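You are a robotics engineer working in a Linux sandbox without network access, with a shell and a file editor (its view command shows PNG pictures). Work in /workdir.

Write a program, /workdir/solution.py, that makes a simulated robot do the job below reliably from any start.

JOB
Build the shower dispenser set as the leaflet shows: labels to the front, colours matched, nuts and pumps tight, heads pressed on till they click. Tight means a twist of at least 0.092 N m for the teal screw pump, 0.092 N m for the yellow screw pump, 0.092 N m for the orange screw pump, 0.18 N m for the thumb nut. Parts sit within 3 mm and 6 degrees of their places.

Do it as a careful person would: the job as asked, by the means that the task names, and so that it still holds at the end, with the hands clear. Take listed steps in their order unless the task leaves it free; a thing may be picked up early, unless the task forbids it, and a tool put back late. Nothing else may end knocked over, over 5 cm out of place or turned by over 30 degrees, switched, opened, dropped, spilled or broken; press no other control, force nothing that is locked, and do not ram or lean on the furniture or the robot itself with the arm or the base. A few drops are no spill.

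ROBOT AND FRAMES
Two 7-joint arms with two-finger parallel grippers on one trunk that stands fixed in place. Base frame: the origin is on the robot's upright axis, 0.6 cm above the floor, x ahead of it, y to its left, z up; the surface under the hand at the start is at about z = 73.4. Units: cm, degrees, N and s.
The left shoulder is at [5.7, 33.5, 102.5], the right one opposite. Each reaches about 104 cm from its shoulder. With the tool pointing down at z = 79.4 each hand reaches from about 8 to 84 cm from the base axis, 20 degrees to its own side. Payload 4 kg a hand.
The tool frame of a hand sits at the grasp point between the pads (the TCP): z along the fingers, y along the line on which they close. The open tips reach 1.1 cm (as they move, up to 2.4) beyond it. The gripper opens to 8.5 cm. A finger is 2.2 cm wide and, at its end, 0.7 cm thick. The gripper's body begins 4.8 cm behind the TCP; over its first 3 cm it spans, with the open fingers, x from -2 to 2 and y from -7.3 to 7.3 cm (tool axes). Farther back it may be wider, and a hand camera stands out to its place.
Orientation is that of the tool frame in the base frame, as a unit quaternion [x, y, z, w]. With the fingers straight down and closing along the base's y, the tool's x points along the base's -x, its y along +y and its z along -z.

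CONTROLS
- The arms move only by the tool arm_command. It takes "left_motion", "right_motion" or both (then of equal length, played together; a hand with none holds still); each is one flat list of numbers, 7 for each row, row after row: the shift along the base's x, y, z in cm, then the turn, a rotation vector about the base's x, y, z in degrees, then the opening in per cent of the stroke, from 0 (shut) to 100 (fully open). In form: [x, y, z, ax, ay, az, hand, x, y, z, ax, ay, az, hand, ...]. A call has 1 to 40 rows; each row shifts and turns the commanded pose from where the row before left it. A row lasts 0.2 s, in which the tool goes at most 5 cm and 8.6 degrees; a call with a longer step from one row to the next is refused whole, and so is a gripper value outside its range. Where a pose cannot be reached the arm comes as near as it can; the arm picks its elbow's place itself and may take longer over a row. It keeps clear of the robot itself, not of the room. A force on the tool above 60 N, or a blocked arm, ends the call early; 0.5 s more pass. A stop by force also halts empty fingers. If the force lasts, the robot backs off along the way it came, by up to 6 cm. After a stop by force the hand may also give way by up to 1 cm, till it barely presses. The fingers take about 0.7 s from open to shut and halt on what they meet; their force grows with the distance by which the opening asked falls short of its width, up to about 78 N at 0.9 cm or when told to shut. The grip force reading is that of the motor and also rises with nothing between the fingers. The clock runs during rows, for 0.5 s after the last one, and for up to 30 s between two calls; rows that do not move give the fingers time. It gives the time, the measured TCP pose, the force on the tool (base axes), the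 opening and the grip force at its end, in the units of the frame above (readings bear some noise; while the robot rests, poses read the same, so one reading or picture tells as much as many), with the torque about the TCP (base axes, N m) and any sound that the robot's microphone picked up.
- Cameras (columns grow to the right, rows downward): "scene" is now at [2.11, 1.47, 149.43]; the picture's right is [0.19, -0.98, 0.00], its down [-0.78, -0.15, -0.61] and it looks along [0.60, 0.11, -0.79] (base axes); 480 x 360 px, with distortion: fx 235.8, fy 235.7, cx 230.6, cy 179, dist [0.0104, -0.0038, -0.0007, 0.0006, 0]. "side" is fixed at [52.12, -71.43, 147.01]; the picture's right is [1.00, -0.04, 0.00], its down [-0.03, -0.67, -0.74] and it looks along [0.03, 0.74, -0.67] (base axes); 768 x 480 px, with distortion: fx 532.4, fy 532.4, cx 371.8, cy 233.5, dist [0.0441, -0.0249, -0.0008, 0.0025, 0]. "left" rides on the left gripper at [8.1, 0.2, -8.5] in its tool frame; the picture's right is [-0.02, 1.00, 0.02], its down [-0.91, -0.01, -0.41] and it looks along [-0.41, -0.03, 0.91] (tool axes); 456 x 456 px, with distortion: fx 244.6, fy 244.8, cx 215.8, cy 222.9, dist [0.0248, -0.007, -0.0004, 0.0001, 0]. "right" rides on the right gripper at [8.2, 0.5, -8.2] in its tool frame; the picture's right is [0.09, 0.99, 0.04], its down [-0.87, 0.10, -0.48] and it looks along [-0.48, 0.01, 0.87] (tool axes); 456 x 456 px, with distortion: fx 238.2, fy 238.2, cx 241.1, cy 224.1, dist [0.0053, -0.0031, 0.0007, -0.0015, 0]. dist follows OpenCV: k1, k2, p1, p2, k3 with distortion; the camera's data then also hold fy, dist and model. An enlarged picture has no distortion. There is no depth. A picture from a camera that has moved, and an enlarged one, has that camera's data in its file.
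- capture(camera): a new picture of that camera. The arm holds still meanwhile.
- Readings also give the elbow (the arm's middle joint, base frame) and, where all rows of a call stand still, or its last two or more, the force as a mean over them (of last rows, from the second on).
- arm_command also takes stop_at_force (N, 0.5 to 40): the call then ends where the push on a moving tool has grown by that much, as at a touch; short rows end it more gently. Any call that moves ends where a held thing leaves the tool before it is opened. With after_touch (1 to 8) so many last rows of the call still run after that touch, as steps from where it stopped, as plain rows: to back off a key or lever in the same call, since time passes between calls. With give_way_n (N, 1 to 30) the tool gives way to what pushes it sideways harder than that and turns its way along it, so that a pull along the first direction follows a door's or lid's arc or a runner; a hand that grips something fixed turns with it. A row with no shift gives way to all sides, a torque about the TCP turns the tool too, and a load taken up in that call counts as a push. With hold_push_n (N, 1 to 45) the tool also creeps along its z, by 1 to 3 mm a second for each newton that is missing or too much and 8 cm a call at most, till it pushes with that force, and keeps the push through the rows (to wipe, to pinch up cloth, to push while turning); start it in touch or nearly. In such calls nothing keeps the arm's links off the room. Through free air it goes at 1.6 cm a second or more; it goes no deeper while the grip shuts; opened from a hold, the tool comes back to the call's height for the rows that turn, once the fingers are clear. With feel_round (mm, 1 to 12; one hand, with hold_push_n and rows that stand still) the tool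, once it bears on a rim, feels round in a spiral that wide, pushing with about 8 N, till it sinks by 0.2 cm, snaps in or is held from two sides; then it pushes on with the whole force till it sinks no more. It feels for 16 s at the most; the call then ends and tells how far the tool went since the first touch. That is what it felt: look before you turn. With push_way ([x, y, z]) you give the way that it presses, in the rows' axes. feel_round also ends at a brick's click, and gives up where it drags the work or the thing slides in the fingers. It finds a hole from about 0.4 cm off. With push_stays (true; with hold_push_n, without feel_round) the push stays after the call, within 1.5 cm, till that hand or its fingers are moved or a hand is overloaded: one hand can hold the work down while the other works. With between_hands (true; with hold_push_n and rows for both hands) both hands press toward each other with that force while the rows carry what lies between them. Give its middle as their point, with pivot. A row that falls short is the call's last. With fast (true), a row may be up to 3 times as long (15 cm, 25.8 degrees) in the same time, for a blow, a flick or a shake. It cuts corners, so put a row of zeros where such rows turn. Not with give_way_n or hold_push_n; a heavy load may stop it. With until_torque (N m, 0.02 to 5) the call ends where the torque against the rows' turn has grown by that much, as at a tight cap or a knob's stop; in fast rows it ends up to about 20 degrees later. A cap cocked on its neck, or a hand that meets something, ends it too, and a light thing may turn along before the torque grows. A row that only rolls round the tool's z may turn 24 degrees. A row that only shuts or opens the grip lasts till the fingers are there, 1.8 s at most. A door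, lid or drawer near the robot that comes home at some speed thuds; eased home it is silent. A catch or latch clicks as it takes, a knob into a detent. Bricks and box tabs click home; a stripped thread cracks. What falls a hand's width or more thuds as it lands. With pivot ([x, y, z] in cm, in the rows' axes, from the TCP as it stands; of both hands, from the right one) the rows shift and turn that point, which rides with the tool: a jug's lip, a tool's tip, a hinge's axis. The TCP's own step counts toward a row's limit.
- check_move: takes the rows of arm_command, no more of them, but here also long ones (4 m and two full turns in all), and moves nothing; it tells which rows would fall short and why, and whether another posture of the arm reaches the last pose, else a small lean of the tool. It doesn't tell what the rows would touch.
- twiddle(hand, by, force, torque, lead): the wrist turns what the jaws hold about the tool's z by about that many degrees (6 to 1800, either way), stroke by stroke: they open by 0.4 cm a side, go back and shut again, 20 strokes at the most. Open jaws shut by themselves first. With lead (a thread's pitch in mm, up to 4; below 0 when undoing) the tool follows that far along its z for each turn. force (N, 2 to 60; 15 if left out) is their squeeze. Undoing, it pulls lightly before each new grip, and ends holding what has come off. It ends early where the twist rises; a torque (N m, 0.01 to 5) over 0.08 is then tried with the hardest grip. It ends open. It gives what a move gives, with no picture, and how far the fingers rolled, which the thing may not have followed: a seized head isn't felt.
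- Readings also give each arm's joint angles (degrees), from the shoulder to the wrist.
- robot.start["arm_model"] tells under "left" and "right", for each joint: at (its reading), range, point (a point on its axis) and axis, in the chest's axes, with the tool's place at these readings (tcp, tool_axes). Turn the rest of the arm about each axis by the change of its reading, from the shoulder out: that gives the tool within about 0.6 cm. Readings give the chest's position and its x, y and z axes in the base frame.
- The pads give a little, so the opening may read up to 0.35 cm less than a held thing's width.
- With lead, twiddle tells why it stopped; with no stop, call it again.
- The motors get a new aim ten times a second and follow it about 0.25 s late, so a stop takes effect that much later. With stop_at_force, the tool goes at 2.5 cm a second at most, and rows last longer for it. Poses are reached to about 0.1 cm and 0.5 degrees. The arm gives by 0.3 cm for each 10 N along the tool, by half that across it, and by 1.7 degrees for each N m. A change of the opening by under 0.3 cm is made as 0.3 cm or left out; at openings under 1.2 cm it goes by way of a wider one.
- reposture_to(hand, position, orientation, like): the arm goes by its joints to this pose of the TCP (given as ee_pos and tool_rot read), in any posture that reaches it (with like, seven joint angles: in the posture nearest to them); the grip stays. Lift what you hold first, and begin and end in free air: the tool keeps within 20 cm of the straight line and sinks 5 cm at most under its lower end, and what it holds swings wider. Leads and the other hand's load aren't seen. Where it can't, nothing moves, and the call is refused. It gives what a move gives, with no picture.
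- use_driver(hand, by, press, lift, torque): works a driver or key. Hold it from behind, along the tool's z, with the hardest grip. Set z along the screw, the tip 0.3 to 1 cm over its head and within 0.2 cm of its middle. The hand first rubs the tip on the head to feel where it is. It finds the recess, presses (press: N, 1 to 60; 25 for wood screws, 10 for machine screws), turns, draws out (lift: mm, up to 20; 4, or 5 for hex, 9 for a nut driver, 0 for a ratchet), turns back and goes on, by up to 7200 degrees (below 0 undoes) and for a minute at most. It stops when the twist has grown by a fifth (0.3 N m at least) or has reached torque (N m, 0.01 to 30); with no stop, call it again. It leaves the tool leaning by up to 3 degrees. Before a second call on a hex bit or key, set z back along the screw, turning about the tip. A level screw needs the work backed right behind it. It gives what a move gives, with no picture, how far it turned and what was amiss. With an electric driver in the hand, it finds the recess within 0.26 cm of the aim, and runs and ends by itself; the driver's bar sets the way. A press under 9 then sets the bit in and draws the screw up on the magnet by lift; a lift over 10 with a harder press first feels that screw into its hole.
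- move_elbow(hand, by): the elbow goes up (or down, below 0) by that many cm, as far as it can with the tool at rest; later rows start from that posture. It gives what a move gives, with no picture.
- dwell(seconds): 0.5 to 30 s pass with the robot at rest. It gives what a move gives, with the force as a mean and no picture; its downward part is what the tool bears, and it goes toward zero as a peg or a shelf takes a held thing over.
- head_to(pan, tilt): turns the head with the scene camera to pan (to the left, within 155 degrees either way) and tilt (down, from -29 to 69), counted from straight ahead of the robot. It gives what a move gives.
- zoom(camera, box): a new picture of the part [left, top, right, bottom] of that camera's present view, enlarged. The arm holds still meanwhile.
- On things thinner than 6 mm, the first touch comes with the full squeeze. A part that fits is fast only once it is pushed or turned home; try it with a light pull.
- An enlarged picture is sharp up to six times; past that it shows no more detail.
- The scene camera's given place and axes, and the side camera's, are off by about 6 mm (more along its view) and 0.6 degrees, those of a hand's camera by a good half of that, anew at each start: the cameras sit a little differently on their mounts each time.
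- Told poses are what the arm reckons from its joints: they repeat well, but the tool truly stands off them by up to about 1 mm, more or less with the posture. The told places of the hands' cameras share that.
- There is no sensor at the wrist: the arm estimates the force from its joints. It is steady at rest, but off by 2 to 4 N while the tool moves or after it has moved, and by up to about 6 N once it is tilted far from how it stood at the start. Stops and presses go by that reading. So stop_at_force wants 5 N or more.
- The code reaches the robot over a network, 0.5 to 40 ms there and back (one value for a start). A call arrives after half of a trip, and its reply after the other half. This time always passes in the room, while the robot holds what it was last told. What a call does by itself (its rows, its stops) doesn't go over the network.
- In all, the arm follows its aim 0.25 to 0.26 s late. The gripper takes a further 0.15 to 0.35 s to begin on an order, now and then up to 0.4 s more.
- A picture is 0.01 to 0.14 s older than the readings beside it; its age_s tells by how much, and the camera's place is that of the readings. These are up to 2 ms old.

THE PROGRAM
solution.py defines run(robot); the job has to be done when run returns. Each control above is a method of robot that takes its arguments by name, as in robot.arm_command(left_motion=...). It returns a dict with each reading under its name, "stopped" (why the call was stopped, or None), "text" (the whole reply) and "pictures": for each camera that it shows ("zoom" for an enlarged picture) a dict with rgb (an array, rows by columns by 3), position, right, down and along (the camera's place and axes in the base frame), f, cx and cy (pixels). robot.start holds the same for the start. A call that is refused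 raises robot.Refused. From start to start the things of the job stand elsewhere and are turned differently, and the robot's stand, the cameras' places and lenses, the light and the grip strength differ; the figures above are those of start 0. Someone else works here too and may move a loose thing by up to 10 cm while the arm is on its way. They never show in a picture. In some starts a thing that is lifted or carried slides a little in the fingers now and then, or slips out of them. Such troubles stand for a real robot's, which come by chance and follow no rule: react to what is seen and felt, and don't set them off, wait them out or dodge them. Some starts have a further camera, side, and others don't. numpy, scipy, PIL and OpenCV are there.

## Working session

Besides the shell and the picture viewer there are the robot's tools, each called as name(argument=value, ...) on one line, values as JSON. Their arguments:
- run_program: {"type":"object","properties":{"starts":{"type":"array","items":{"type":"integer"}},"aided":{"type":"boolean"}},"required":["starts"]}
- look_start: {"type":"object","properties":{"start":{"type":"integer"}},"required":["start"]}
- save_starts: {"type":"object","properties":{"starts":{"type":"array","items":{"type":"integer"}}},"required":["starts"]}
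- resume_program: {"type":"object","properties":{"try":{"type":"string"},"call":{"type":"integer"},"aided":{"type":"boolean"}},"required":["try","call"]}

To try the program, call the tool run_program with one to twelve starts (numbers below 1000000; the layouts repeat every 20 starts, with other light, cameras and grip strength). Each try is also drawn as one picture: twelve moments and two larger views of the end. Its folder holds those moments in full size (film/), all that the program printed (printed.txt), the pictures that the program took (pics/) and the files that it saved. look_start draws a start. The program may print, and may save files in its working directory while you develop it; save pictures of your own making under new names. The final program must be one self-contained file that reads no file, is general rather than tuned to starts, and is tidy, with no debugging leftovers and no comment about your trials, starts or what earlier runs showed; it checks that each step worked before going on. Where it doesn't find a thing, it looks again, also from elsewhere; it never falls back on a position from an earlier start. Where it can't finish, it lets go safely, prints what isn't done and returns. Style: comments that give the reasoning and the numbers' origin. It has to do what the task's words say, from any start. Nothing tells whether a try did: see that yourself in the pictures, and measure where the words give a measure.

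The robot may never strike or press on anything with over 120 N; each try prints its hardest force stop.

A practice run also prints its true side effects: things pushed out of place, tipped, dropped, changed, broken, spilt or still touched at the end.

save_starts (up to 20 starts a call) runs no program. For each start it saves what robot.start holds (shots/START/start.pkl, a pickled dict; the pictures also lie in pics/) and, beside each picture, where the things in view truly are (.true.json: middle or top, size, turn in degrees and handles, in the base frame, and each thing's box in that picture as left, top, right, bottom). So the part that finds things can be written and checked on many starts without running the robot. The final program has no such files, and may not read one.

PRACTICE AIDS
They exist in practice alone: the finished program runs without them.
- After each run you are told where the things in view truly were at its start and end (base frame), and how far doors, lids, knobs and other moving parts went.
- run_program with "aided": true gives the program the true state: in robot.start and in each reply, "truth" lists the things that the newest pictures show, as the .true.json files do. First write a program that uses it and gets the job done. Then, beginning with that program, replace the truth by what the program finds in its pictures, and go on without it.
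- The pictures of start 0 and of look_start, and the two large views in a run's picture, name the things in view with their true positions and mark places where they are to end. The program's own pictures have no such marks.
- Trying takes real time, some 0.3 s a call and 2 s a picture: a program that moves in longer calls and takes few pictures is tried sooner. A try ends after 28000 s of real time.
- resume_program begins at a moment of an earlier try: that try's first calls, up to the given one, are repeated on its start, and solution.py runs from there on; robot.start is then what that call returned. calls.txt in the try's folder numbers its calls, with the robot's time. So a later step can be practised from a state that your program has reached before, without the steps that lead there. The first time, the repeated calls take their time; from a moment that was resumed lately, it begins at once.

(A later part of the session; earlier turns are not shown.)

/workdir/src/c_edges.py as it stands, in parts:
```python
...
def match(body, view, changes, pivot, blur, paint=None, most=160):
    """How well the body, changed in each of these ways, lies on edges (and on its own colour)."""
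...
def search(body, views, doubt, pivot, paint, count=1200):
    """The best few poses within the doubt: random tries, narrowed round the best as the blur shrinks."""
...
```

run_program(starts=[100,104,105,107,110,117,118,113])

```text
start 100: the program ran to its end; ended at 1173 s after 662 calls; force stops 0; side effects: none; picture: runs/024_start100/film.png
truly, at the start (base frame, cm): dispenser stand middle [64.5, 10.3, 79.0], turned 15.0 degrees; shampoo refill flask middle [71.7, 35.6, 78.7], turned 25.0 degrees; conditioner refill flask middle [49.4, 31.1, 78.7], turned -68.0 degrees; shower gel refill flask middle [56.5, 26.4, 78.7], turned -134.0 degrees; lock bar middle [74.1, 23.7, 75.1], turned 166.0 degrees; drip dish middle [53.9, 47.9, 74.1], turned 100.0 degrees; bamboo drip grid middle [54.7, -27.8, 74.1], turned 147.0 degrees; thumb nut middle [51.7, -6.7, 74.0], turned -121.0 degrees; thumb nut middle [62.8, -5.6, 74.0], turned -135.0 degrees; teal screw pump middle [76.0, -8.2, 80.4], turned 136.0 degrees; yellow screw pump middle [75.7, -14.2, 80.4], turned -93.0 degrees; orange screw pump middle [76.3, -2.2, 80.4], turned -114.0 degrees; teal pump head middle [50.1, 0.4, 74.3], turned -147.0 degrees; yellow pump head middle [66.5, 1.9, 74.3], turned -61.0 degrees; orange pump head middle [65.1, -16.3, 74.3], turned 86.0 degrees; lock bar rest middle [73.9, 24.0, 74.1], turned 170.0 degrees
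truly, at the end (base frame, cm): dispenser stand middle [64.4, 10.3, 79.0], turned 15.0 degrees; shampoo refill flask middle [57.9, 11.4, 79.6], turned 14.0 degrees; conditioner refill flask middle [63.7, 12.9, 79.6], turned 14.0 degrees; shower gel refill flask middle [69.6, 14.5, 79.6], turned 14.0 degrees; lock bar middle [63.7, 12.9, 83.3], turned -165.0 degrees; drip dish middle [65.1, 7.5, 75.0], turned 15.0 degrees; bamboo drip grid middle [65.1, 7.6, 75.4], turned -165.0 degrees; thumb nut middle [74.1, 15.7, 84.1], turned -5.0 degrees; thumb nut middle [53.4, 10.2, 84.1], turned -113.0 degrees; teal screw pump middle [57.9, 11.4, 81.1], turned -174.0 degrees; yellow screw pump middle [63.7, 12.9, 81.1], turned -14.0 degrees; orange screw pump middle [69.6, 14.5, 81.1], turned 29.0 degrees; teal pump head middle [58.2, 10.3, 86.9], turned 15.0 degrees; yellow pump head middle [64.0, 11.9, 86.9], turned 15.0 degrees; orange pump head middle [69.8, 13.4, 86.8], turned 15.0 degrees
DONE [] 1520s

start 104: the program ran to its end; ended at 1549 s after 875 calls; force stops 0; side effects: none; picture: runs/024_start104/film.png
truly, at the start (base frame, cm): dispenser stand middle [61.1, 13.1, 80.5], turned 163.0 degrees; shampoo refill flask middle [64.9, 52.9, 80.1], turned 68.0 degrees; conditioner refill flask middle [36.8, 36.2, 80.1], turned 17.0 degrees; shower gel refill flask middle [65.6, 33.9, 80.1], turned -56.0 degrees; lock bar middle [46.6, 44.5, 76.0], turned -76.0 degrees; drip dish middle [38.6, 19.3, 75.1], turned -93.0 degrees; bamboo drip grid middle [38.1, -0.6, 75.1], turned 84.0 degrees; thumb nut middle [43.1, -11.9, 75.0], turned -165.0 degrees; thumb nut middle [43.5, -22.1, 75.0], turned -60.0 degrees; teal screw pump middle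 [69.9, -17.2, 82.1], turned 172.0 degrees; yellow screw pump middle [70.9, -23.7, 82.1], turned 152.0 degrees; orange screw pump middle [69.0, -10.7, 82.1], turned -89.0 degrees; teal pump head middle [61.7, -25.1, 75.4], turned -134.0 degrees; yellow pump head middle [58.0, -7.5, 75.4], turned -114.0 degrees; orange pump head middle [61.0, -15.6, 75.4], turned -69.0 degrees; lock bar rest middle [46.4, 44.1, 75.0], turned -90.0 degrees
truly, at the end (base frame, cm): dispenser stand middle [62.5, 13.3, 80.5], turned 140.0 degrees; shampoo refill flask middle [65.7, 6.9, 81.2], turned 139.0 degrees; conditioner refill flask middle [60.6, 11.1, 81.2], turned 139.0 degrees; shower gel refill flask middle [55.6, 15.3, 81.2], turned 139.0 degrees; lock bar middle [60.7, 11.1, 85.2], turned -40.0 degrees; drip dish middle [64.6, 15.8, 76.1], turned 140.0 degrees; bamboo drip grid middle [64.7, 15.8, 76.6], turned 140.0 degrees; thumb nut middle [69.6, 3.6, 86.1], turned -146.0 degrees; thumb nut middle [51.7, 18.5, 86.1], turned 23.0 degrees; teal screw pump middle [65.7, 6.9, 82.8], turned -55.0 degrees; yellow screw pump middle [60.6, 11.1, 82.8], turned 13.0 degrees; orange screw pump middle [55.6, 15.3, 82.8], turned 104.0 degrees; teal pump head middle [66.4, 7.8, 89.1], turned 141.0 degrees; yellow pump head middle [61.4, 12.0, 89.1], turned 140.0 degrees; orange pump head middle [56.4, 16.2, 89.1], turned 140.0 degrees; lock bar rest middle [46.4, 44.1, 75.1], turned -90.0 degrees
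DONE ['drip dish: it slipped out of the fingers', 'yellow head: it slipped out of the fingers'] 2111s

start 105: the program ran to its end; ended at 3567 s after 1557 calls; force stops 0; side effects: none; picture: runs/024_start105/film.png
truly, at the start (base frame, cm): dispenser stand middle [59.3, 7.0, 79.9], turned 123.0 degrees; shampoo refill flask middle [69.8, 35.5, 79.6], turned 84.0 degrees; conditioner refill flask middle [84.6, 36.5, 79.6], turned -123.0 degrees; shower gel refill flask middle [49.4, 30.1, 79.6], turned -162.0 degrees; lock bar middle [58.2, 35.7, 75.9], turned 112.0 degrees; drip dish middle [40.9, 17.8, 75.0], turned -93.0 degrees; bamboo drip grid middle [40.4, -9.6, 75.0], turned -94.0 degrees; thumb nut middle [44.8, -14.8, 74.9], turned 62.0 degrees; thumb nut middle [43.8, -29.3, 74.9], turned 170.0 degrees; teal screw pump middle [70.6, -21.7, 81.4], turned 8.0 degrees; yellow screw pump middle [67.7, -27.0, 81.4], turned 61.0 degrees; orange screw pump middle [64.7, -32.3, 81.4], turned 71.0 degrees; teal pump head middle [51.4, -27.6, 75.2], turned -105.0 degrees; yellow pump head middle [51.0, -18.8, 75.2], turned -68.0 degrees; orange pump head middle [50.4, -23.3, 75.2], turned -56.0 degrees; pump rack middle [67.7, -27.0, 79.1], turned -119.0 degrees
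truly, at the end (base frame, cm): dispenser stand middle [56.2, 8.1, 79.9], turned 9.0 degrees; shampoo refill flask middle [49.8, 9.9, 80.5], turned 7.0 degrees; conditioner refill flask middle [55.8, 10.8, 80.5], turned 9.0 degrees; shower gel refill flask middle [61.7, 11.8, 80.5], turned 9.0 degrees; lock bar middle [55.8, 10.8, 84.3], turned 9.0 degrees; drip dish middle [56.6, 5.2, 75.9], turned -171.0 degrees; bamboo drip grid middle [56.7, 5.2, 76.3], turned -170.0 degrees; thumb nut middle [45.1, 9.1, 85.1], turned 50.0 degrees; thumb nut middle [66.4, 12.5, 85.1], turned 164.0 degrees; teal screw pump middle [49.8, 9.9, 82.0], turned 135.0 degrees; yellow screw pump middle [67.7, -27.0, 81.4], turned 61.0 degrees; orange screw pump middle [64.7, -32.3, 81.4], turned 71.0 degrees; teal pump head middle [51.4, -27.6, 75.2], turned -105.0 degrees; yellow pump head middle [51.0, -18.8, 75.2], turned -68.0 degrees; orange pump head middle [50.4, -23.3, 75.2], turned -56.0 degrees; pump rack middle [67.7, -27.0, 79.1], turned -119.0 degrees
FAILED Setback('the teal pump could not be fitted') ['first thumb nut: the stand has moved', 'first thumb nut: the stand has moved', 'second thumb nut: the stand has moved', 'second thumb nut: the stand has moved', 'teal pump: the stand has moved', 'teal pump: it is nowhere to be seen', 'teal pump: it is nowhere to be seen', 'teal pump: it is nowhere to be seen', 'teal pump: it is nowhere to be seen', 'teal pump: it is nowhere to be seen', 'teal pump: it is nowhere to be seen', 'teal pump: it is nowhere to be seen']

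start 107: the program ran to its end; ended at 2748 s after 1609 calls; force stops 0; side effects: none; picture: runs/024_start107/film.png
truly, at the start (base frame, cm): dispenser stand middle [65.5, 22.4, 79.3], turned -71.0 degrees; shampoo refill flask middle [68.6, 39.5, 79.0], turned 138.0 degrees; conditioner refill flask middle [43.7, -3.3, 79.0], turned -154.0 degrees; shower gel refill flask middle [68.8, 5.6, 79.0], turned -91.0 degrees; lock bar middle [39.7, 28.3, 75.4], turned 71.0 degrees; drip dish middle [58.5, -7.9, 74.4], turned 90.0 degrees; bamboo drip grid middle [49.0, 29.3, 74.4], turned -95.0 degrees; thumb nut middle [58.1, -38.7, 74.3], turned -44.0 degrees; thumb nut middle [43.5, -40.2, 74.3], turned -112.0 degrees; teal screw pump middle [72.4, -25.7, 80.8], turned -103.0 degrees; yellow screw pump middle [73.1, -19.8, 80.8], turned 52.0 degrees; orange screw pump middle [73.8, -13.8, 80.8], turned 10.0 degrees; teal pump head middle [60.3, -21.6, 74.6], turned -40.0 degrees; yellow pump head middle [38.7, -24.8, 74.6], turned 139.0 degrees; orange pump head middle [50.4, -21.9, 74.6], turned -71.0 degrees; lock bar rest middle [39.3, 28.2, 74.5], turned -92.0 degrees
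truly, at the end (base frame, cm): dispenser stand middle [66.7, 0.6, 79.3], turned -50.0 degrees; shampoo refill flask middle [64.9, 6.9, 79.9], turned -51.0 degrees; conditioner refill flask middle [68.7, 2.4, 79.9], turned -51.0 degrees; shower gel refill flask middle [72.6, -2.2, 79.9], turned -51.0 degrees; lock bar middle [68.8, 2.3, 83.6], turned 130.0 degrees; drip dish middle [64.5, -1.2, 75.3], turned 130.0 degrees; bamboo drip grid middle [64.5, -1.2, 75.7], turned -49.0 degrees; thumb nut middle [61.9, 10.5, 84.4], turned 118.0 degrees; thumb nut middle [75.6, -5.8, 84.4], turned 22.0 degrees; teal screw pump middle [64.9, 6.9, 81.4], turned -90.0 degrees; yellow screw pump middle [68.7, 2.4, 81.4], turned -93.0 degrees; orange screw pump middle [72.6, -2.2, 81.4], turned -166.0 degrees; teal pump head middle [64.1, 6.3, 87.1], turned -50.0 degrees; yellow pump head middle [67.9, 1.7, 87.1], turned -50.0 degrees; orange pump head middle [71.8, -2.9, 87.1], turned -50.0 degrees
DONE ['bamboo grid: it does not sit right', 'bamboo grid: the fingers did not close on it squarely', 'teal pump: it does not go in', 'teal pump: it does not go in', 'teal pump: it does not go in', 'teal pump: it does not go in', 'teal pump: the right arm was stopped: stopped in row 11 (right hand): the arm was blocked; the commanded pose is now the measured one', 'teal pump: it is no longer where it was'] 3868s

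start 110: the program ran to its end; ended at 2758 s after 869 calls; force stops 0; side effects: none; picture: runs/024_start110/film.png
truly, at the start (base frame, cm): dispenser stand middle [45.1, -1.3, 78.9], turned -15.0 degrees; shampoo refill flask middle [76.1, 20.9, 78.6], turned 175.0 degrees; conditioner refill flask middle [58.4, 12.4, 78.6], turned -48.0 degrees; shower gel refill flask middle [50.5, 48.5, 78.6], turned -16.0 degrees; lock bar middle [46.0, 25.1, 75.0], turned 123.0 degrees; drip dish middle [32.2, -17.4, 74.0], turned -97.0 degrees; bamboo drip grid middle [35.6, 21.3, 74.0], turned -98.0 degrees; thumb nut middle [51.5, -13.5, 73.9], turned -16.0 degrees; thumb nut middle [37.2, -23.7, 73.9], turned -90.0 degrees; teal screw pump middle [58.1, -26.7, 80.4], turned -34.0 degrees; yellow screw pump middle [56.7, -38.7, 80.4], turned -42.0 degrees; orange screw pump middle [57.4, -32.7, 80.4], turned 140.0 degrees; teal pump head middle [43.3, -25.8, 74.2], turned 138.0 degrees; yellow pump head middle [48.8, -36.4, 74.2], turned 131.0 degrees; orange pump head middle [50.5, -21.7, 74.2], turned -18.0 degrees; lock bar rest middle [45.8, 24.6, 74.0], turned -66.0 degrees
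truly, at the end (base frame, cm): dispenser stand middle [45.1, -1.3, 78.9], turned -15.0 degrees; shampoo refill flask middle [40.0, 3.0, 79.5], turned -15.0 degrees; conditioner refill flask middle [45.8, 1.4, 79.5], turned -16.0 degrees; shower gel refill flask middle [51.7, -0.2, 79.5], turned -16.0 degrees; lock bar middle [46.5, 25.4, 75.0], turned 124.0 degrees; drip dish middle [44.4, -4.0, 74.9], turned -15.0 degrees; bamboo drip grid middle [44.4, -4.1, 75.3], turned -15.0 degrees; thumb nut middle [51.5, -13.5, 73.9], turned -16.0 degrees; thumb nut middle [37.2, -23.7, 73.9], turned -90.0 degrees; teal screw pump middle [58.1, -26.7, 80.4], turned -34.0 degrees; yellow screw pump middle [56.7, -38.7, 80.4], turned -42.0 degrees; orange screw pump middle [57.4, -32.7, 80.4], turned 140.0 degrees; teal pump head middle [43.3, -25.8, 74.2], turned 138.0 degrees; yellow pump head middle [48.8, -36.4, 74.2], turned 131.0 degrees; orange pump head middle [50.5, -21.7, 74.2], turned -18.0 degrees; leaflet middle [79.1, -12.4, 87.1], turned -87.0 degrees
FAILED Setback('the lock bar could not be fitted') ['lock bar: it is nowhere to be seen', 'lock bar: there is no room to set it down', 'lock bar: the fingers did not close on it squarely', 'lock bar: the fingers did not close on it squarely', 'lock bar: there is no room to set it down', 'lock bar: it is nowhere to be seen', 'lock bar: there is no room to set it down', 'lock bar: there is no room to set it down']

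start 117: the program did not end by itself; ended at 105 s after 49 calls; force stops 0; side effects: none; picture: runs/024_start117/film.png
truly, at the start (base frame, cm): dispenser stand middle [61.5, 3.5, 80.9], turned 179.0 degrees; shampoo refill flask middle [40.4, 30.2, 80.6], turned -17.0 degrees; conditioner refill flask middle [64.5, 26.7, 80.6], turned -116.0 degrees; shower gel refill flask middle [40.9, 40.7, 80.6], turned -147.0 degrees; lock bar middle [51.4, 43.6, 76.4], turned -74.0 degrees; drip dish middle [43.2, -4.2, 75.5], turned 98.0 degrees; bamboo drip grid middle [43.1, 19.3, 75.5], turned 158.0 degrees; thumb nut middle [47.9, -20.9, 75.4], turned -98.0 degrees; thumb nut middle [40.4, -24.3, 75.4], turned -65.0 degrees; teal screw pump middle [68.7, -24.3, 82.5], turned -38.0 degrees; yellow screw pump middle [70.7, -11.3, 82.5], turned 38.0 degrees; orange screw pump middle [69.7, -17.8, 82.5], turned 129.0 degrees; teal pump head middle [56.7, -13.6, 75.8], turned -82.0 degrees; yellow pump head middle [56.6, -28.6, 75.8], turned 78.0 degrees; orange pump head middle [57.8, -21.1, 75.8], turned -28.0 degrees; pump rack middle [69.7, -17.8, 80.0], turned -99.0 degrees
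truly, at the end (base frame, cm): dispenser stand middle [61.5, 3.5, 80.9], turned 179.0 degrees; shampoo refill flask middle [40.4, 30.2, 80.6], turned -17.0 degrees; conditioner refill flask middle [64.5, 26.7, 80.6], turned -116.0 degrees; shower gel refill flask middle [40.9, 40.7, 80.6], turned -147.0 degrees; lock bar middle [51.4, 43.6, 76.4], turned -74.0 degrees; drip dish middle [43.2, -4.2, 75.5], turned 98.0 degrees; bamboo drip grid middle [43.1, 19.3, 75.5], turned 158.0 degrees; thumb nut middle [47.9, -20.9, 75.4], turned -98.0 degrees; thumb nut middle [40.4, -24.3, 75.4], turned -65.0 degrees; teal screw pump middle [68.7, -24.3, 82.5], turned -38.0 degrees; yellow screw pump middle [70.7, -11.3, 82.5], turned 38.0 degrees; orange screw pump middle [69.7, -17.8, 82.5], turned 129.0 degrees; teal pump head middle [56.7, -13.6, 75.8], turned -82.0 degrees; yellow pump head middle [56.6, -28.6, 75.8], turned 78.0 degrees; orange pump head middle [57.8, -21.1, 75.8], turned -28.0 degrees; pump rack middle [69.7, -17.8, 80.0], turned -99.0 degrees

start 118: the program ran to its end; ended at 2561 s after 1554 calls; force stops 0; side effects: disp yellow pump is still touched; picture: runs/024_start118/film.png
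truly, at the start (base frame, cm): dispenser stand middle [60.8, 22.6, 79.9], turned -7.0 degrees; shampoo refill flask middle [59.4, 35.2, 79.6], turned 50.0 degrees; conditioner refill flask middle [72.4, 36.6, 79.6], turned -10.0 degrees; shower gel refill flask middle [38.0, 28.6, 79.6], turned 89.0 degrees; lock bar middle [47.1, 46.0, 75.6], turned 79.0 degrees; drip dish middle [42.2, 13.7, 74.6], turned 90.0 degrees; bamboo drip grid middle [66.5, 8.1, 74.6], turned -156.0 degrees; thumb nut middle [47.2, -2.9, 74.5], turned 56.0 degrees; thumb nut middle [41.3, -11.9, 74.5], turned -112.0 degrees; teal screw pump middle [69.9, -8.1, 81.5], turned -46.0 degrees; yellow screw pump middle [70.7, -21.1, 81.5], turned -87.0 degrees; orange screw pump middle [70.3, -14.6, 81.5], turned 17.0 degrees; teal pump head middle [48.5, -20.9, 74.9], turned -78.0 degrees; yellow pump head middle [60.8, -16.3, 74.9], turned 110.0 degrees; orange pump head middle [56.8, -3.4, 74.9], turned 157.0 degrees; pump rack middle [70.3, -14.6, 79.1], turned -87.0 degrees
truly, at the end (base frame, cm): dispenser stand middle [60.4, 22.7, 79.9], turned -7.0 degrees; shampoo refill flask middle [54.3, 26.4, 80.6], turned -9.0 degrees; conditioner refill flask middle [60.7, 25.7, 80.6], turned -7.0 degrees; shower gel refill flask middle [67.3, 24.8, 80.6], turned -7.0 degrees; lock bar middle [60.8, 25.6, 84.6], turned -7.0 degrees; drip dish middle [60.0, 19.6, 75.6], turned 173.0 degrees; bamboo drip grid middle [60.0, 19.6, 76.0], turned 172.0 degrees; thumb nut middle [49.3, 27.0, 85.5], turned 53.0 degrees; thumb nut middle [72.2, 24.2, 85.5], turned -115.0 degrees; teal screw pump middle [54.3, 26.4, 82.2], turned 113.0 degrees; yellow screw pump middle [60.4, 26.1, 93.4], turned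 -91.0 degrees; orange screw pump middle [70.1, -14.7, 81.5], turned 16.0 degrees; teal pump head middle [48.5, -20.9, 74.9], turned -78.0 degrees; yellow pump head middle [60.8, -16.3, 74.9], turned 110.0 degrees; orange pump head middle [56.8, -3.4, 74.9], turned 157.0 degrees; lock bar rest middle [47.0, 45.8, 74.6], turned -107.0 degrees
FAILED Setback('the yellow pump could not be fitted') ['yellow pump: it does not go in', 'yellow pump: it does not go in', 'yellow pump: it does not go in', 'yellow pump: it does not go in', 'yellow pump: it does not go in', 'yellow pump: it does not go in', 'yellow pump: it does not go in', 'yellow pump: it does not go in']

start 113: the program ran to its end; ended at 2923 s after 1223 calls; force stops 0; side effects: none; picture: runs/024_start113/film.png
truly, at the start (base frame, cm): dispenser stand middle [49.7, 5.4, 80.8], turned -101.0 degrees; shampoo refill flask middle [70.0, 38.4, 80.4], turned -96.0 degrees; conditioner refill flask middle [37.4, 17.7, 80.4], turned -69.0 degrees; shower gel refill flask middle [55.6, 36.6, 80.4], turned 16.0 degrees; lock bar middle [47.2, 39.9, 76.2], turned -72.0 degrees; drip dish middle [67.2, 5.3, 75.3], turned -108.0 degrees; bamboo drip grid middle [33.2, 0.3, 75.3], turned 71.0 degrees; thumb nut middle [29.5, -20.8, 75.2], turned -56.0 degrees; thumb nut middle [30.4, -30.0, 75.2], turned -112.0 degrees; teal screw pump middle [62.6, -29.5, 82.4], turned -141.0 degrees; yellow screw pump middle [61.1, -16.4, 82.4], turned -163.0 degrees; orange screw pump middle [61.8, -22.9, 82.4], turned -74.0 degrees; teal pump head middle [45.5, -19.1, 75.6], turned 119.0 degrees; yellow pump head middle [35.4, -33.3, 75.6], turned -132.0 degrees; orange pump head middle [41.0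, -22.9, 75.6], turned -135.0 degrees; lock bar rest middle [47.1, 39.6, 75.3], turned -76.0 degrees
truly, at the end (base frame, cm): dispenser stand middle [49.8, 5.5, 80.8], turned -101.0 degrees; shampoo refill flask middle [54.0, 11.3, 81.4], turned -102.0 degrees; conditioner refill flask middle [52.7, 4.9, 81.4], turned 78.0 degrees; shower gel refill flask middle [51.4, -1.6, 81.4], turned -102.0 degrees; lock bar middle [52.7, 4.9, 85.5], turned 79.0 degrees; drip dish middle [46.6, 6.1, 76.4], turned -101.0 degrees; bamboo drip grid middle [46.7, 6.0, 76.8], turned 79.0 degrees; thumb nut middle [55.0, 16.5, 86.4], turned -159.0 degrees; thumb nut middle [50.4, -6.7, 86.4], turned 28.0 degrees; teal screw pump middle [54.0, 11.3, 83.0], turned -105.0 degrees; yellow screw pump middle [52.7, 4.9, 83.0], turned 171.0 degrees; orange screw pump middle [51.4, -1.6, 83.0], turned -39.0 degrees; teal pump head middle [52.8, 11.3, 89.4], turned -88.0 degrees; yellow pump head middle [51.5, 5.1, 89.4], turned -101.0 degrees; orange pump head middle [50.2, -1.4, 89.4], turned -101.0 degrees; lock bar rest middle [47.1, 39.6, 75.3], turned -76.0 degrees
DONE ['lock bar: arm_command was refused: row 1 steps farther than a row can; nothing moved', 'lock bar: arm_command was refused: row 1 steps farther than a row can; nothing moved', 'lock bar: it is nowhere to be seen', 'lock bar: it is nowhere to be seen'] 3596s
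```

```bash
cd /workdir; tail -5 runs/024_start117/log.txt | cut -c1-250; tail -3 runs/024_start117/calls.txt | cut -c1-200; cat runs/024_start117/printed.txt | tail -5; echo; cat lg lg2; grep -a -n "nip\|^screw\|saved\|refit\|check " runs/024_start105/log.txt | sed -n 12,60p | cut -c1-170
```

```text
carton(0) 0.44; carton(1) 0.59; teal flask(0) 0.42; teal flask(1) 0.42; yellow flask(0) 0.51; orange flask(0) 0.54; rack(0) 0.59; teal pump(0) 0.67; yellow pump(0) 0.55; orange pump(0) 0.57; bamboo grid(0) 0.81; drip dish(0) 0.74; lock bar(0) 0.61; t
== saved ready call 40 t 69.5
plan drip dish left cost 0.0 w 0.3 lean 0  to [61.51  6.61 75.88] yaw 179 tilt 0
   fit005 look q=0.79 d [ 0.08 -0.07  0.    0.    0.    0.42] at [43.24 -4.11 74.8 ] yaw 97.5 size 1.064 0.2s
   fit006 look q=0.75 d [ 0.04 -0.01  0.    0.    0.   -0.06] at [43.28 -4.13 74.8 ] yaw 97.5 size 1.064 0.1s
47 102.7 s arm_command
48 103.8 s arm_command
49 104.5 s arm_command

#!/bin/sh
# lg run tail-lines
grep -v "^  File\|^    \S\|^Traceback" runs/$1/log.txt | sed 's/^SETBACK.*/SETBACK/; s/ size [0-9.]* / /; s/  */ /g' | tail -${2:-40} | cut -c1-${3:-330}
#!/bin/sh
# lg2 run from-pattern to-pattern
sed -n "/$2/,/$3/p" runs/$1/log.txt | grep -v "^  File\|^    \S\|^Traceback\|^SETBACK\|refit_stand\|see_stand\| check q" | sed 's/ size [0-9.]* / /; s/  */ /g; s/; the commanded pose is now the measured one//; s/arm_command //' | cut -c1-${4:-230}
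54:check teal flask True [-0.05  0.04  0.04] yaw -1 tilt 0
55:== saved teal_flask call 121 t 212.3
70:   fit043 refit_stand q=0.64 d [-0.02  0.01  0.    0.    0.    0.1 ] at [59.27  7.06 74.37] yaw 123.5 size 0.979 0.4s
71:   fit044 check q=0.62 d [-0.    0.    0.07 -0.16  0.11 -0.8 ] at [56.98  5.54 75.39] yaw 122.7 size 0.979 0.2s
74:check yellow flask True [0.   0.   0.07] yaw -1 tilt 0
75:== saved yellow_flask call 153 t 269.5
90:   fit054 refit_stand q=0.59 d [-0.02 -0.03  0.    0.    0.    0.01] at [59.24  7.08 74.37] yaw 123.5 size 0.979 0.4s
91:   fit055 check q=0.76 d [-0.02 -0.02  0.02 -0.18  0.24 -0.53] at [53.58 10.6  75.35] yaw 123.0 size 0.979 0.2s
94:check orange flask True [-0.01  0.03  0.02] yaw -1 tilt 0
95:== saved orange_flask call 183 t 316.6
106:   fit063 refit_stand q=0.60 d [-0.04 -0.01  0.    0.    0.   -0.06] at [59.27  7.06 74.37] yaw 123.5 size 0.979 0.5s
107:   fit064 check q=0.93 d [-0.    0.02 -0.02  0.02 -0.14  0.06] at [56.97  5.57 84.1 ] yaw 123.5 size 0.979 0.2s
108:check lock bar True [ 0.02 -0.01 -0.02] yaw 0 tilt 0
109:== saved lock_bar call 211 t 353.3
120:screw right 260 lean 0
122:   nip went 47 twist 0.06 turned [2060]
123:   nip went 260 twist 0.13 turned [2107]
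125:   nip went 182 twist 0.25 turned [2367]
126:   nip went 261 twist 0.23 turned [2549]
127:   nip went 261 twist 0.21 turned [2810]
128:   nip went 261 twist 0.29 turned [3070]
129:   fit072 refit_stand q=0.25 d [ 2.18  0.75  0.    0.    0.   -6.51] at [61.58  7.83 74.37] yaw 116.9 size 0.979 0.8s
130:SETBACK   File "solution.py", line 2092, in install     self.check(arm or next(self.go_round(part.body.pose.p, (7, 12), np.zeros(3))), part, place)     ~~~~~~~~~~^^^^
131:== saved sb1 call 376 t 617.0
133:   fit073 refit_stand q=0.65 d [ 0.62 -0.54  0.    0.    0.    6.55] at [62.75  7.74 74.37] yaw 106.0 size 0.979 0.8s
136:screw left 260 lean 0
138:   nip went 110 twist 0.24 turned [3331]
139:   nip went 261 twist 0.29 turned [3441]
140:   fit076 refit_stand q=0.20 d [ 2.35 -0.06  0.    0.    0.   -6.73] at [65.1   7.68 74.37] yaw 99.3 size 0.979 0.8s
141:SETBACK   File "solution.py", line 2092, in install     self.check(arm or next(self.go_round(part.body.pose.p, (7, 12), np.zeros(3))), part, place)     ~~~~~~~~~~^^^^
142:== saved sb2 call 442 t 742.0
144:   fit077 refit_stand q=0.63 d [-0.3  -1.03  0.    0.    0.    0.37] at [66.48  7.23 74.37] yaw 87.0 size 0.979 0.8s
148:screw left 260 lean 0
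150:   nip went 27 twist 0.29 turned [3701]
152:   nip went 69 twist 0.19 turned [3728]
153:   fit080 refit_stand q=0.63 d [ 0.07 -0.12  0.    0.    0.    0.04] at [66.55  7.11 74.37] yaw 87.1 size 0.979 0.5s
154:   fit081 check q=0.79 d [-0.02 -0.01  0.   -0.68 -0.05  0.  ] at [63.23 -3.54 84.61] yaw 87.1 size 0.979 0.2s
155:check first thumb nut True [-0.01  0.02  0.  ] yaw -0 tilt 1
156:== saved first_thumb_nut call 511 t 863.5
168:screw left 260 lean 0
170:   nip went 154 twist 0.29 turned [2060]
171:   nip went 260 twist 0.26 turned [2214]
172:   fit089 refit_stand q=0.25 d [-2.34 -0.09  0.    0.    0.   -9.84] at [64.22  7.07 74.37] yaw 77.2 size 0.979 0.5s
173:SETBACK   File "solution.py", line 2092, in install     self.check(arm or next(self.go_round(part.body.pose.p, (7, 12), np.zeros(3))), part, place)     ~~~~~~~~~~^^^^
174:== saved sb3 call 615 t 1051.3
176:   fit090 refit_stand q=0.62 d [-0.22 -1.02  0.    0.    0.    0.82] at [63.44  6.91 74.37] yaw 70.2 size 0.979 0.7s
179:screw left 260 lean 0
180:   nip went 260 twist 0.19 turned [2475]
182:   nip went 233 twist 0.27 turned [2735]
```

```bash
cd /workdir && ./lg2 024_start118 "saved second_thumb" "saved sb2" 210 | cut -c1-210 | head -70
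```

```text
== saved second_thumb_nut call 427 t 734.0
plan teal pump left cost 3.1 w 3.0 lean 15 to [54.49 26.51 84.88] yaw -38 tilt 0
 fit084 look q=0.82 d [-0.34 0.1 0. 0. 0. 0. ] at [69.78 -8.15 84.19] yaw 0.0 0.2s
 fit085 look q=0.79 d [0.01 0.01 0. 0. 0. 0. ] at [69.79 -8.14 84.19] yaw 0.0 0.1s
 route [(69, -7, 22), (54, 26, 25)]
 fit086 see_load q=0.78 d [ 0.01 -0.03 0.01 -0.05 -0.06 -0. ] at [-0.39 0. 2.83] yaw -30.9 0.1s
 fit087 <genexpr> q=0.78 d [-0. -0. 0. -0. -0. 0.] at [-0.39 0. 2.83] yaw -30.9 0.1s
 fit088 <genexpr> q=0.78 d [-0. -0. 0. -0. -0. 0.] at [-0.39 0. 2.83] yaw -30.9 0.2s
 #451 t=771 {'stop_at_force': 6} l [54.45, 26.85, 88.74] F [0.1, -0.4, 0.6] M [-0.08, 0.18, 0.03] w 2.95 45.2 stopped in row 17 (left hand): force
 lower True [ 0.03 0.04 0.24 -0.11 0.06 0.1 ] [ 0.1 -0.4 0.6]
screw left 260 lean 0
 nip went 241 twist 0.01 turned [780]
 #493 t=850 {'until_torque': 0.3} l [54.58, 26.43, 87.29] F [1.6, -1.7, -0.2] M [0.46, 0.2, -0.03] w 2.95 18.0 stopped in row 23 (left hand): the torque grew by the amount asked
 nip went 211 twist 0.38 turned [1041]
 #507 t=865 {'until_torque': 0.3} l [54.55, 26.55, 87.4] F [-0.3, -1.6, -0.4] M [0.38, -0.13, -0.06] w 3.0 19.4 stopped in row 2 (left hand): the torque grew by the amount asked
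 nip went 11 twist 0.29 turned [1252]
UNWIND left [ 48.3 50.6 80.9 88.8 -50.4 83.8 -75.4] [18.3 11.2 8.8 82.5 -1.8 86.2 -9.4]
check teal pump True [0.02 0.01 0.07] yaw -30 tilt 0
== saved teal_pump call 526 t 885.8
plan yellow pump right cost 4.3 w 3.0 lean 30 to [61. 25.55 84.88] yaw 22 tilt 0
 fit093 look q=0.63 d [-0.34 0.15 0. 0. 0. 0. ] at [ 70.66 -21.22 84.19] yaw 0.0 0.2s
 fit094 look q=0.66 d [0.04 0.03 0. 0. 0. 0. ] at [ 70.7 -21.19 84.19] yaw 0.0 0.1s
 route [(70, -21, 22), (58, -4, 24), (60, 25, 25)]
 fit095 see_load q=0.83 d [ 0.1 -0. -0.07 -0.11 0.16 -0. ] at [-0.65 0. 2.61] yaw 33.7 0.1s
 fit096 <genexpr> q=0.84 d [ 0.01 0. -0.01 -0. 0.03 0. ] at [-0.64 0.01 2.6 ] yaw 33.7 0.1s
 fit097 <genexpr> q=0.84 d [ 0.01 0. -0.01 -0. 0.03 -0. ] at [-0.64 0.01 2.6 ] yaw 33.7 0.2s
 #550 t=927 {'stop_at_force': 6} r [60.71, 24.97, 88.62] F [-1.4, -1.0, 0.5] M [-0.08, -0.12, -0.03] w 3.0 46.0 stopped in row 18 (right hand): force
 fit100 see_load q=0.87 d [ 0.01 0. -0.01 -0.05 0.04 0. ] at [-0.64 0.01 2.6 ] yaw 33.7 0.1s
 fit101 <genexpr> q=0.87 d [ 0. 0. -0. -0. 0. 0.] at [-0.64 0.01 2.6 ] yaw 33.7 0.1s
 fit102 <genexpr> q=0.87 d [ 0. 0. -0. -0. 0. 0.] at [-0.64 0.01 2.6 ] yaw 33.7 0.2s
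 lower False [ 0.02 0.12 0.36 -0.08 0.17 -0.02] [-4.4 -4.5 9.2]
 fit103 see_load q=0.83 d [ 0. 0. 0. -0.09 0.16 -0. ] at [-0.64 0.01 2.6 ] yaw 33.7 0.1s
 fit104 <genexpr> q=0.83 d [ 0. 0. -0. -0. 0. 0.] at [-0.64 0.01 2.6 ] yaw 33.7 0.1s
 fit105 <genexpr> q=0.83 d [-0. 0. 0. -0.01 0. -0. ] at [-0.64 0.01 2.6 ] yaw 33.7 0.1s
 #595 t=977 {'stop_at_force': 6} r [60.7, 25.0, 88.6] F [-2.3, 0.0, 0.0] M [-0.04, -0.44, -0.14] w 3.0 45.7 stopped in row 18 (right hand): force
 fit108 see_load q=0.86 d [ 0. -0. 0. 0.01 -0. -0. ] at [-0.64 0.01 2.6 ] yaw 33.7 0.1s
 fit109 <genexpr> q=0.86 d [-0. -0. 0. 0. -0. -0.] at [-0.64 0.01 2.6 ] yaw 33.7 0.1s
 fit110 <genexpr> q=0.86 d [-0. 0. 0. -0. -0. 0.] at [-0.64 0.01 2.6 ] yaw 33.7 0.1s
 lower False [ 0.08 0.14 0.34 0.19 -0.18 0.09] [-4.9 -3.6 10.3]
== saved sb1 call 628 t 1011.7
yellow pump: it does not go in
 route [(60, 25, 24), (62, -14, 23), (70, -21, 23)]
 fit111 see_load q=0.83 d [ 0. 0. -0. -0.1 -0.12 0. ] at [-0.64 0.01 2.6 ] yaw 33.8 0.1s
 fit112 <genexpr> q=0.83 d [-0. 0. -0. -0.01 -0. -0. ] at [-0.64 0.01 2.6 ] yaw 33.8 0.1s
 fit113 <genexpr> q=0.83 d [ 0. 0. -0. -0.01 -0. -0. ] at [-0.64 0.01 2.6 ] yaw 33.8 0.1s
survey fit115 ('teal', 'yellow', 'orange') missing [] doubtful ['yellow pump', 'carton']
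yellow pump(1) 0.13; yellow pump(0) 0.52; best 0.52; inspect fit116 yellow pump [ 70.71 -21.25 84.37] yaw 0 tilt 0
plan yellow pump right cost 4.3 w 3.0 lean 30 to [60.97 25.6 84.88] yaw 52 tilt 0
 fit117 look q=0.76 d [-0.04 0.02 0. 0. 0. 0. ] at [ 70.67 -21.23 84.37] yaw 0.0 0.2s
 fit118 look q=0.81 d [ 0.02 -0. 0. 0. 0. 0. ] at [ 70.69 -21.23 84.37] yaw 0.0 0.1s
 route [(70, -21, 22), (58, -4, 24), (60, 25, 25)]
 fit119 see_load q=0.81 d [ 0.03 -0.01 0.05 -0.09 0.22 -0. ] at [-0.77 0.01 2.71] yaw 0.1 0.1s
 fit120 <genexpr> q=0.80 d [-0. 0. 0.01 -0.01 -0. -0. ] at [-0.78 0.01 2.72] yaw 0.1 0.1s
 fit121 <genexpr> q=0.81 d [-0.01 -0. 0.01 -0. -0. 0. ] at [-0.78 0.01 2.72] yaw 0.1 0.1s
 #687 t=1147 {'stop_at_force': 6} r [60.71, 24.98, 88.78] F [-1.7, -0.2, 0.3] M [-0.05, -0.24, -0.16] w 3.0 45.6 stopped in row 18 (right hand): force
 fit124 see_load q=0.85 d [-0.01 -0. 0.01 -0.02 0.11 -0. ] at [-0.78 0.01 2.72] yaw 0.1 0.1s
 fit125 <genexpr> q=0.85 d [-0. 0. 0. -0. 0. -0.] at [-0.78 0.01 2.72] yaw 0.1 0.1s
 fit126 <genexpr> q=0.85 d [-0. 0. 0. -0. 0. -0.] at [-0.78 0.01 2.72] yaw 0.1 0.2s
 lower False [0.07 0.13 0.33 0.26 0.04 0.06] [-3.4 -5.8 8.5]
 fit127 see_load q=0.82 d [-0. 0.01 -0.01 -0.41 -0.15 0. ] at [-0.78 0.02 2.71] yaw 0.3 0.1s
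 fit128 <genexpr> q=0.82 d [ 0. 0. -0. -0.02 0. 0. ] at [-0.78 0.02 2.71] yaw 0.4 0.1s
 fit129 <genexpr> q=0.82 d [ 0. 0. -0. -0.02 0. -0. ] at [-0.78 0.02 2.71] yaw 0.4 0.1s
 #730 t=1196 {'stop_at_force': 6} r [60.73, 25.02, 88.78] F [-3.4, 0.4, 0.1] M [-0.18, -0.36, -0.19] w 3.0 45.3 stopped in row 18 (right hand): force
 fit132 see_load q=0.86 d [-0. -0. 0.01 0.12 0.19 -0. ] at [-0.78 0.01 2.72] yaw 0.3 0.1s
 fit133 <genexpr> q=0.85 d [-0. 0. 0. 0. 0. -0.] at [-0.78 0.01 2.72] yaw 0.3 0.1s
 fit134 <genexpr> q=0.85 d [ 0. 0. 0. 0. 0. -0.] at [-0.78 0.01 2.72] yaw 0.3 0.1s
 lower False [ 0.05 0.14 0.34 0.1 -0.2 0.01] [-4.2 -5.1 10.3]
== saved sb2 call 763 t 1230.8
```

```bash
cd /workdir && cat > lowers.py <<'E'
import re,glob,sys
for f in sorted(sum((glob.glob(f'runs/{r}*/log.txt') for r in sys.argv[1:]),[])):
    out=[]; size=''
    for l in open(f,errors='ignore'):
        if l.startswith('adjust'): size=l.split()[4]
        if l.startswith('plan'): nm=l.split(' cost')[0].split()[-2]; lean=re.search(r'lean (\d+)',l)[1]
        m=re.match(r'\s+lower (\w+) \[(.*?)\] \[(.*?)\]',l)
        if m and nm in('pump','nut'): out.append('| %s%s %s%s F%s'%(nm[0],lean,'' if m[1]=='True' else '!',m[2].split()[2],m[3].split()[2]))
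        m=re.match(r'\s+nip went (\S+) twist (\S+) turned \[(\d*)',l)
        if m: out.append('%d:%s'%(int(m[1])+int(m[3] or 0),m[2].replace('0.','.')))
    print(f[5:-8],size,' '.join(out)[:520])
E
python lowers.py 021 024
```

```text
021_start1 1.0560 | n0 -0.13 F2. 2319:.42 | n0 -0.06 F4.9 2070:.35 | p0 0.11 F1.3 1020:.11 1077:.48 | p0 0.13 F2.4 1020:.12 1064:.55 | p0 0.13 F2.2 1021:.08 1060:.55
021_start2 0.9964 | n0 -0.1 F4.3 2111:.10 2256:.48 | n0 -0.12 F4.3 2248:.30 | p0 -0.03 F5.7 933:.53 | p0 -0.06 F7.2 918:.38 | p0 -0.06 F5. 965:.45
021_start32 0.9649 | n8 0.01 F1.7 2286:.66 | n0 0.04 F2.2 2279:.70 | p15 0.13 F4.2 1022:.00 1141:.79 | p15 0.15 F1.3 1021:.00 1130:.70 | p8 0.13 F2.2 1022:.01 1145:.59
021_start6 1.0266 | n0 -0.08 F4.4 2320:.10 2344:.45 | n0 -0.09 F1.6 2079:.38 | p0 0.18 F5.7 846:-.08 1125:-.01 1169:.31 | p0 0.17 F1.6 1020:-.05 1154:.35 | p0 0.2 F0.9 1020:.07 1159:.23
024_start100 0.9691 | n0 0. F4.6 2170:.30 2180:.52 | n8 -0. F3.2 2148:.48 2164:.48 | p15 0.05 F4. 1006:.43 | p15 0.05 F0. 1007:.91 | p22 0.08 F0.7 1007:.65
024_start104 1.0622 | n8 -0.08 F3.3 2087:.55 2128:.52 | n0 -0.12 F6.6 2074:.54 2088:.79 | p15 0. F5.7 936:.38 967:.27 | p8 -0.06 F3.3 939:.36 980:.38 | p8 0.01 F7. 941:.37 971:.43
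024_start105 0.9795 | n0 -0.02 F2.7 2107:.06 2367:.13 2549:.25 2810:.23 3071:.21 3331:.29 3441:.24 3702:.29 3728:.29 3797:.19 | n8 -0.05 F2.7 2214:.29 2474:.26 2735:.19 2968:.27 3001:.31 3261:.20 3294:.28 | p0 0.01 F2.9 964:.22 1105:.28
024_start107 0.9646 | n38 -0. F1.2 2095:.39 2103:.49 | n22 -0.03 F4.9 2066:.36 2107:.23 | p37 !0.31 F1.2 | p37 !0.28 F3.7 | p38 !0.3 F5.4 | p38 !0.3 F5.8 | p38 !0.29 F0.9 | p38 !0.28 F5. | p37 !0.27 F5.3 | p37 !0.27 F6.2 | p38 !0.26 F1.3 | p30 0.24 F-1.6 1023:-.09 1267:.05 1278:.07 | p15 0.25 F1.4 1022:-.19 1270:.02 1285:.11 | p15 0.25 F6.1 761:.07 962:.10 1084:.17 1205:.16 1261:.60
024_start110 0.9737 
024_start113 1.0697 | n0 -0.07 F3.4 2076:.51 2094:.62 | n0 -0.07 F2.5 2080:.53 2115:.52 | p0 0.24 F0.1 1021:-.17 1220:.19 1229:.17 | p0 0.23 F0.1 1021:-.09 1242:.38 | p0 0.24 F0.1 1022:-.12 1238:.15
024_start117 1.0640 
024_start118 1.0517 | n0 0.1 F0. 2321:.00 2576:.42 2579:.59 | n0 0.05 F4.6 2321:.02 2579:.39 2582:.58 | p15 0.24 F0.6 1021:.01 1252:.38 1263:.29 | p30 !0.36 F9.2 | p30 !0.34 F10.3 | p30 !0.33 F8.5 | p30 !0.34 F10.3 | p30 !0.37 F1.8 | p30 !0.35 F11.1 | p30 !0.36 F10.8 | p30 !0.35 F10.4 | p30 !0.34 F10.4 | p30 !0.34 F11. | p30 !0.35 F0.2 | p30 !0.36 F13.2 | p30 !0.32 F7.6 | p30 !0.35 F-0.8 | p30 !0.33 F8.4 | p30 !0.32 F4.4
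```

```bash
cd /workdir && ./lg2 024_start107 "saved drip_dish" "saved bamboo" 200 | grep -v genexpr; ./lg2 024_start107 "saved sb6" "saved sb8" 230 | grep -v genexpr
```

```text
== saved drip_dish call 57 t 97.6
plan bamboo grid left cost 0.5 w 3.3 lean 0 to [62.87 21.55 75.13] yaw 109 tilt 0
 fit014 look q=0.87 d [-0.07 0.02 0. 0. 0. 0.07] at [48.94 29.42 73.8 ] yaw 84.8 0.2s
 fit015 look q=0.72 d [ 0.03 -0.1 0. 0. 0. -0.02] at [48.98 29.33 73.8 ] yaw 84.8 0.1s
 route [(48, 29, 5), (48, 29, 7), (62, 21, 7), (62, 21, 6)]
 fit016 see_load q=0.65 d [ 0.25 0.03 -0.09 0.29 -0.46 0.17] at [ 0.29 -0.01 2.91] yaw -179.9 0.1s
 lower True [ 0.02 0.03 0.21 0.14 -0.37 0.31] [-0.6 -0.1 3.9]
check bamboo grid False [-0.37 -0.02 0.3 ] yaw -180 tilt 2
check bamboo grid False [-0.37 -0.01 0.31] yaw -180 tilt 2
== saved sb1 call 90 t 133.7
bamboo grid: it does not sit right
survey fit026 ('teal', 'yellow', 'orange') missing [] doubtful ['bamboo grid', 'carton']
bamboo grid(1) 0.42; best 0.78; inspect fit027 bamboo grid [62.74 21.88 75.42] yaw 110 tilt 2
plan bamboo grid left cost 6.7 w 3.3 lean 2 to [62.87 21.55 75.13] yaw 109 tilt 0
 fit028 look q=0.88 d [-0.01 0.02 0. -0. -0. -0.05] at [62.73 21.9 75.42] yaw 109.6 0.2s
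 fit029 look q=0.69 d [ 0.05 -0.06 0. -0. -0. 0.01] at [62.79 21.84 75.42] yaw 109.6 0.1s
 #117 t=196 {'stop_at_force': 7.0} l [62.87, 21.67, 78.78] F [-0.3, 0.6, 1.0] M [-0.19, 0.1, -0.06] w 4.05 0.2 stopped in row 3 (left hand): force
== saved sb2 call 123 t 201.5
bamboo grid: the fingers did not close on it squarely
survey fit031 ('teal', 'yellow', 'orange') missing [] doubtful ['bamboo grid', 'carton']
bamboo grid(1) 0.69; best 0.69; inspect fit032 bamboo grid [62.61 21.61 75.15] yaw 109 tilt 0
check bamboo grid True [-0.14 -0.25 0.05] yaw 0 tilt 1
== saved bamboo_grid call 154 t 261.7
== saved sb6 call 973 t 1579.1
teal pump: it does not go in
 route [(65, 28, 23), (59, 1, 22), (71, -25, 22)]
 fit186 see_load q=0.61 d [-0.01 0. -0. -0.07 -0.5 -0. ] at [-0.76 -0. 2.61] yaw -36.8 0.1s
survey fit190 ('teal', 'yellow', 'orange') missing [] doubtful ['carton', 'teal pump']
teal pump(1) 0.12; teal pump(0) 0.39; best 0.39; inspect fit191 teal pump [ 72.19 -25.9 83.39] yaw 0 tilt 0
plan teal pump right cost 5.1 w 2.8 lean 38 to [65.89 28.94 83.98] yaw -40 tilt 0
 fit192 look q=0.72 d [0.01 0.01 0. 0. 0. 0. ] at [ 72.2 -25.89 83.39] yaw 0.0 0.2s
 fit193 look q=0.67 d [0.01 0.01 0. 0. 0. 0. ] at [ 72.21 -25.88 83.39] yaw 0.0 0.1s
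 route [(72, -26, 21), (59, 0, 22), (65, 28, 23)]
 fit194 see_load q=0.67 d [-0.07 -0.01 -0.08 0.68 0.81 -0. ] at [-0.92 -0.01 2.5 ] yaw 89.7 0.1s
 #1025 t=1711 {'stop_at_force': 6} r [65.27, 28.21, 87.53] F [2.2, -0.3, -0.3] M [0.09, 0.16, 0.33] w 2.71 41.1 stopped in row 18 (right hand): force
 fit199 see_load q=0.72 d [ 0.08 0.01 -0.02 -0.44 1.25 -0. ] at [-0.84 0. 2.48] yaw 89.7 0.1s
 lower False [ 0.06 0.12 0.26 0.33 -0.38 -0.07] [ 0.1 -3.1 1.3]
 #1058 t=1746 {'stop_at_force': 20} r [64.88, 27.93, 87.66] F [4.3, -0.6, -7.2] M [0.51, 0.06, 0.39] w 2.71 40.5 stops so far: 1 | stopped in row 20 (right hand): the arm was blocked
 fit202 see_load q=0.82 d [ 0.06 -0. 0.05 0.08 3.99 -0. ] at [-0.78 0. 2.53] yaw 89.7 0.1s
 #1062 t=1750 {} r [64.04, 27.34, 87.68] F [3.8, 1.0, -8.3] M [0.35, 0.03, 0.31] w 2.71 41.3 stops so far: 2 | stopped in row 11 (right hand): the arm was blocked
== saved sb7 call 1062 t 1750.3
teal pump: the right arm was stopped: stopped in row 11 (right hand): the arm was blocked
 route [(64, 27, 13), (64, 27, 15), (65, -19, 22), (72, -26, 22)]
 #1063 t=1758 {} r [72.12, -26.66, 96.45] F [2.5, -1.1, -2.8] M [0.28, 0.2, 0.22] w 2.76 40.7 stops so far: 2
 fit207 see_load q=0.19 d [-0.17 0.05 0.01 0.91 2.37 0. ] at [-0.95 0.05 2.54] yaw 89.6 0.1s
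 #1065 t=1760 {} r [72.21, -26.54, 94.96] F [1.6, -1.3, -1.0] M [0.2, 0.13, 0.24] w 2.76 41.0 stops so far: 2
 #1066 t=1768 {'stop_at_force': 8} r [72.33, -26.73, 86.46] F [1.9, -4.3, 3.6] M [0.57, -0.17, 0.27] w 2.71 40.5 stops so far: 2
 #1067 t=1770 {} r [72.35, -26.74, 86.45] F [2.4, -1.0, -2.0] M [0.17, 0.02, 0.27] w 4.23 0.1 stops so far: 2
 #1068 t=1772 {'stop_at_force': 15} r [72.2, -26.53, 90.25] F [2.9, 0.3, -2.5] M [0.01, 0.2, -0.02] w 4.23 0.0 stops so far: 2
 #1069 t=1773 {} r [72.18, -26.53, 90.14] F [2.9, 0.8, -2.4] M [-0.07, 0.22, 0.13] w 5.04 0.1 stops so far: 2
 #1070 t=1775 {'stop_at_force': 25} r [72.18, -26.52, 93.23] F [1.6, -0.9, -2.3] M [0.19, 0.02, 0.0] w 5.04 0.1 stops so far: 2
 #1071 t=1779 {} r [43.97, -62.04, 103.97] F [1.5, -0.2, -1.0] M [0.06, 0.18, 0.08] w 5.04 0.1 stops so far: 2
 #1072 t=1780 head_to {'pan': 10, 'tilt': 52} r [43.97, -62.05, 103.97] F [1.6, -0.2, -1.0] M [0.08, 0.2, 0.09] w 5.04 0.2 stops so far: 2
 #1079 t=1804 {} l [58.53, 0.57, 93.98] F [0.8, 1.1, 0.7] M [-0.23, 0.21, -0.17] w 8.51 0.1 stops so far: 2
 #1081 t=1808 {} l [63.71, 6.14, 93.89] F [0.0, -1.6, 0.5] M [-0.01, 0.19, -0.16] w 8.51 0.0 stops so far: 2
 #1083 t=1813 {} l [68.5, 9.03, 93.9] F [-0.8, -0.3, 1.0] M [-0.22, -0.12, -0.25] w 8.51 0.1 stops so far: 2
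rack(0) 0.61; rack(1) 0.61; teal pump(0) 0.19; teal pump(1) 0.43; yellow pump(0) 0.64; yellow pump(1) 0.44; orange pump(0) 0.55; orange pump(1) 0.46; survey fit211 ('teal', 'yellow', 'orange') missing [] doubtful ['yellow pump', '
 #1085 t=1824 {} l [44.01, 61.93, 104.13] F [0.1, 1.2, -0.1] M [-0.17, 0.01, -0.13] w 8.51 0.2 stops so far: 2
 #1086 t=1828 {} r [65.2, -19.98, 93.89] F [1.0, -0.5, -0.2] M [0.09, 0.13, 0.07] w 5.04 0.0 stops so far: 2
 #1087 t=1830 {} r [65.21, -20.03, 93.9] F [0.9, 0.0, 0.1] M [0.08, 0.12, 0.08] w 8.51 0.1 stops so far: 2
 #1089 t=1834 {} r [70.58, -24.12, 93.97] F [2.5, -0.2, -1.5] M [0.05, 0.27, -0.07] w 8.51 0.1 stops so far: 2
 #1091 t=1838 {} r [73.75, -30.14, 93.97] F [0.4, -0.1, -0.2] M [0.07, 0.13, 0.06] w 8.51 0.1 stops so far: 2
teal pump(1) 0.49; teal pump(0) 0.10; best 0.49; inspect fit212 teal pump [ 72.48 -25.13 84.7 ] yaw -1 tilt 82
plan teal pump right cost 5.3 w 2.8 lean 59 to [64.89 6.95 83.98] yaw 160 tilt 0
 #1093 t=1847 {} r [72.4, -27.67, 93.89] F [4.5, -1.1, -3.0] M [0.32, -0.04, 0.38] w 8.51 0.0 stops so far: 2
 fit213 look q=0.63 d [-0.01 -0.08 0. -0. -0. 0.18] at [ 72.47 -25.21 84.7 ] yaw -1.1 0.2s
 #1095 t=1848 {} r [72.42, -27.83, 89.34] F [2.6, -0.7, -2.3] M [0.21, -0.19, 0.26] w 8.51 0.1 stops so far: 2
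 fit214 look q=0.27 d [-0.03 -0.15 0. 0. 0. 0.75] at [ 72.44 -25.37 84.7 ] yaw -0.4 0.1s
== saved sb8 call 1096 t 1848.5
```

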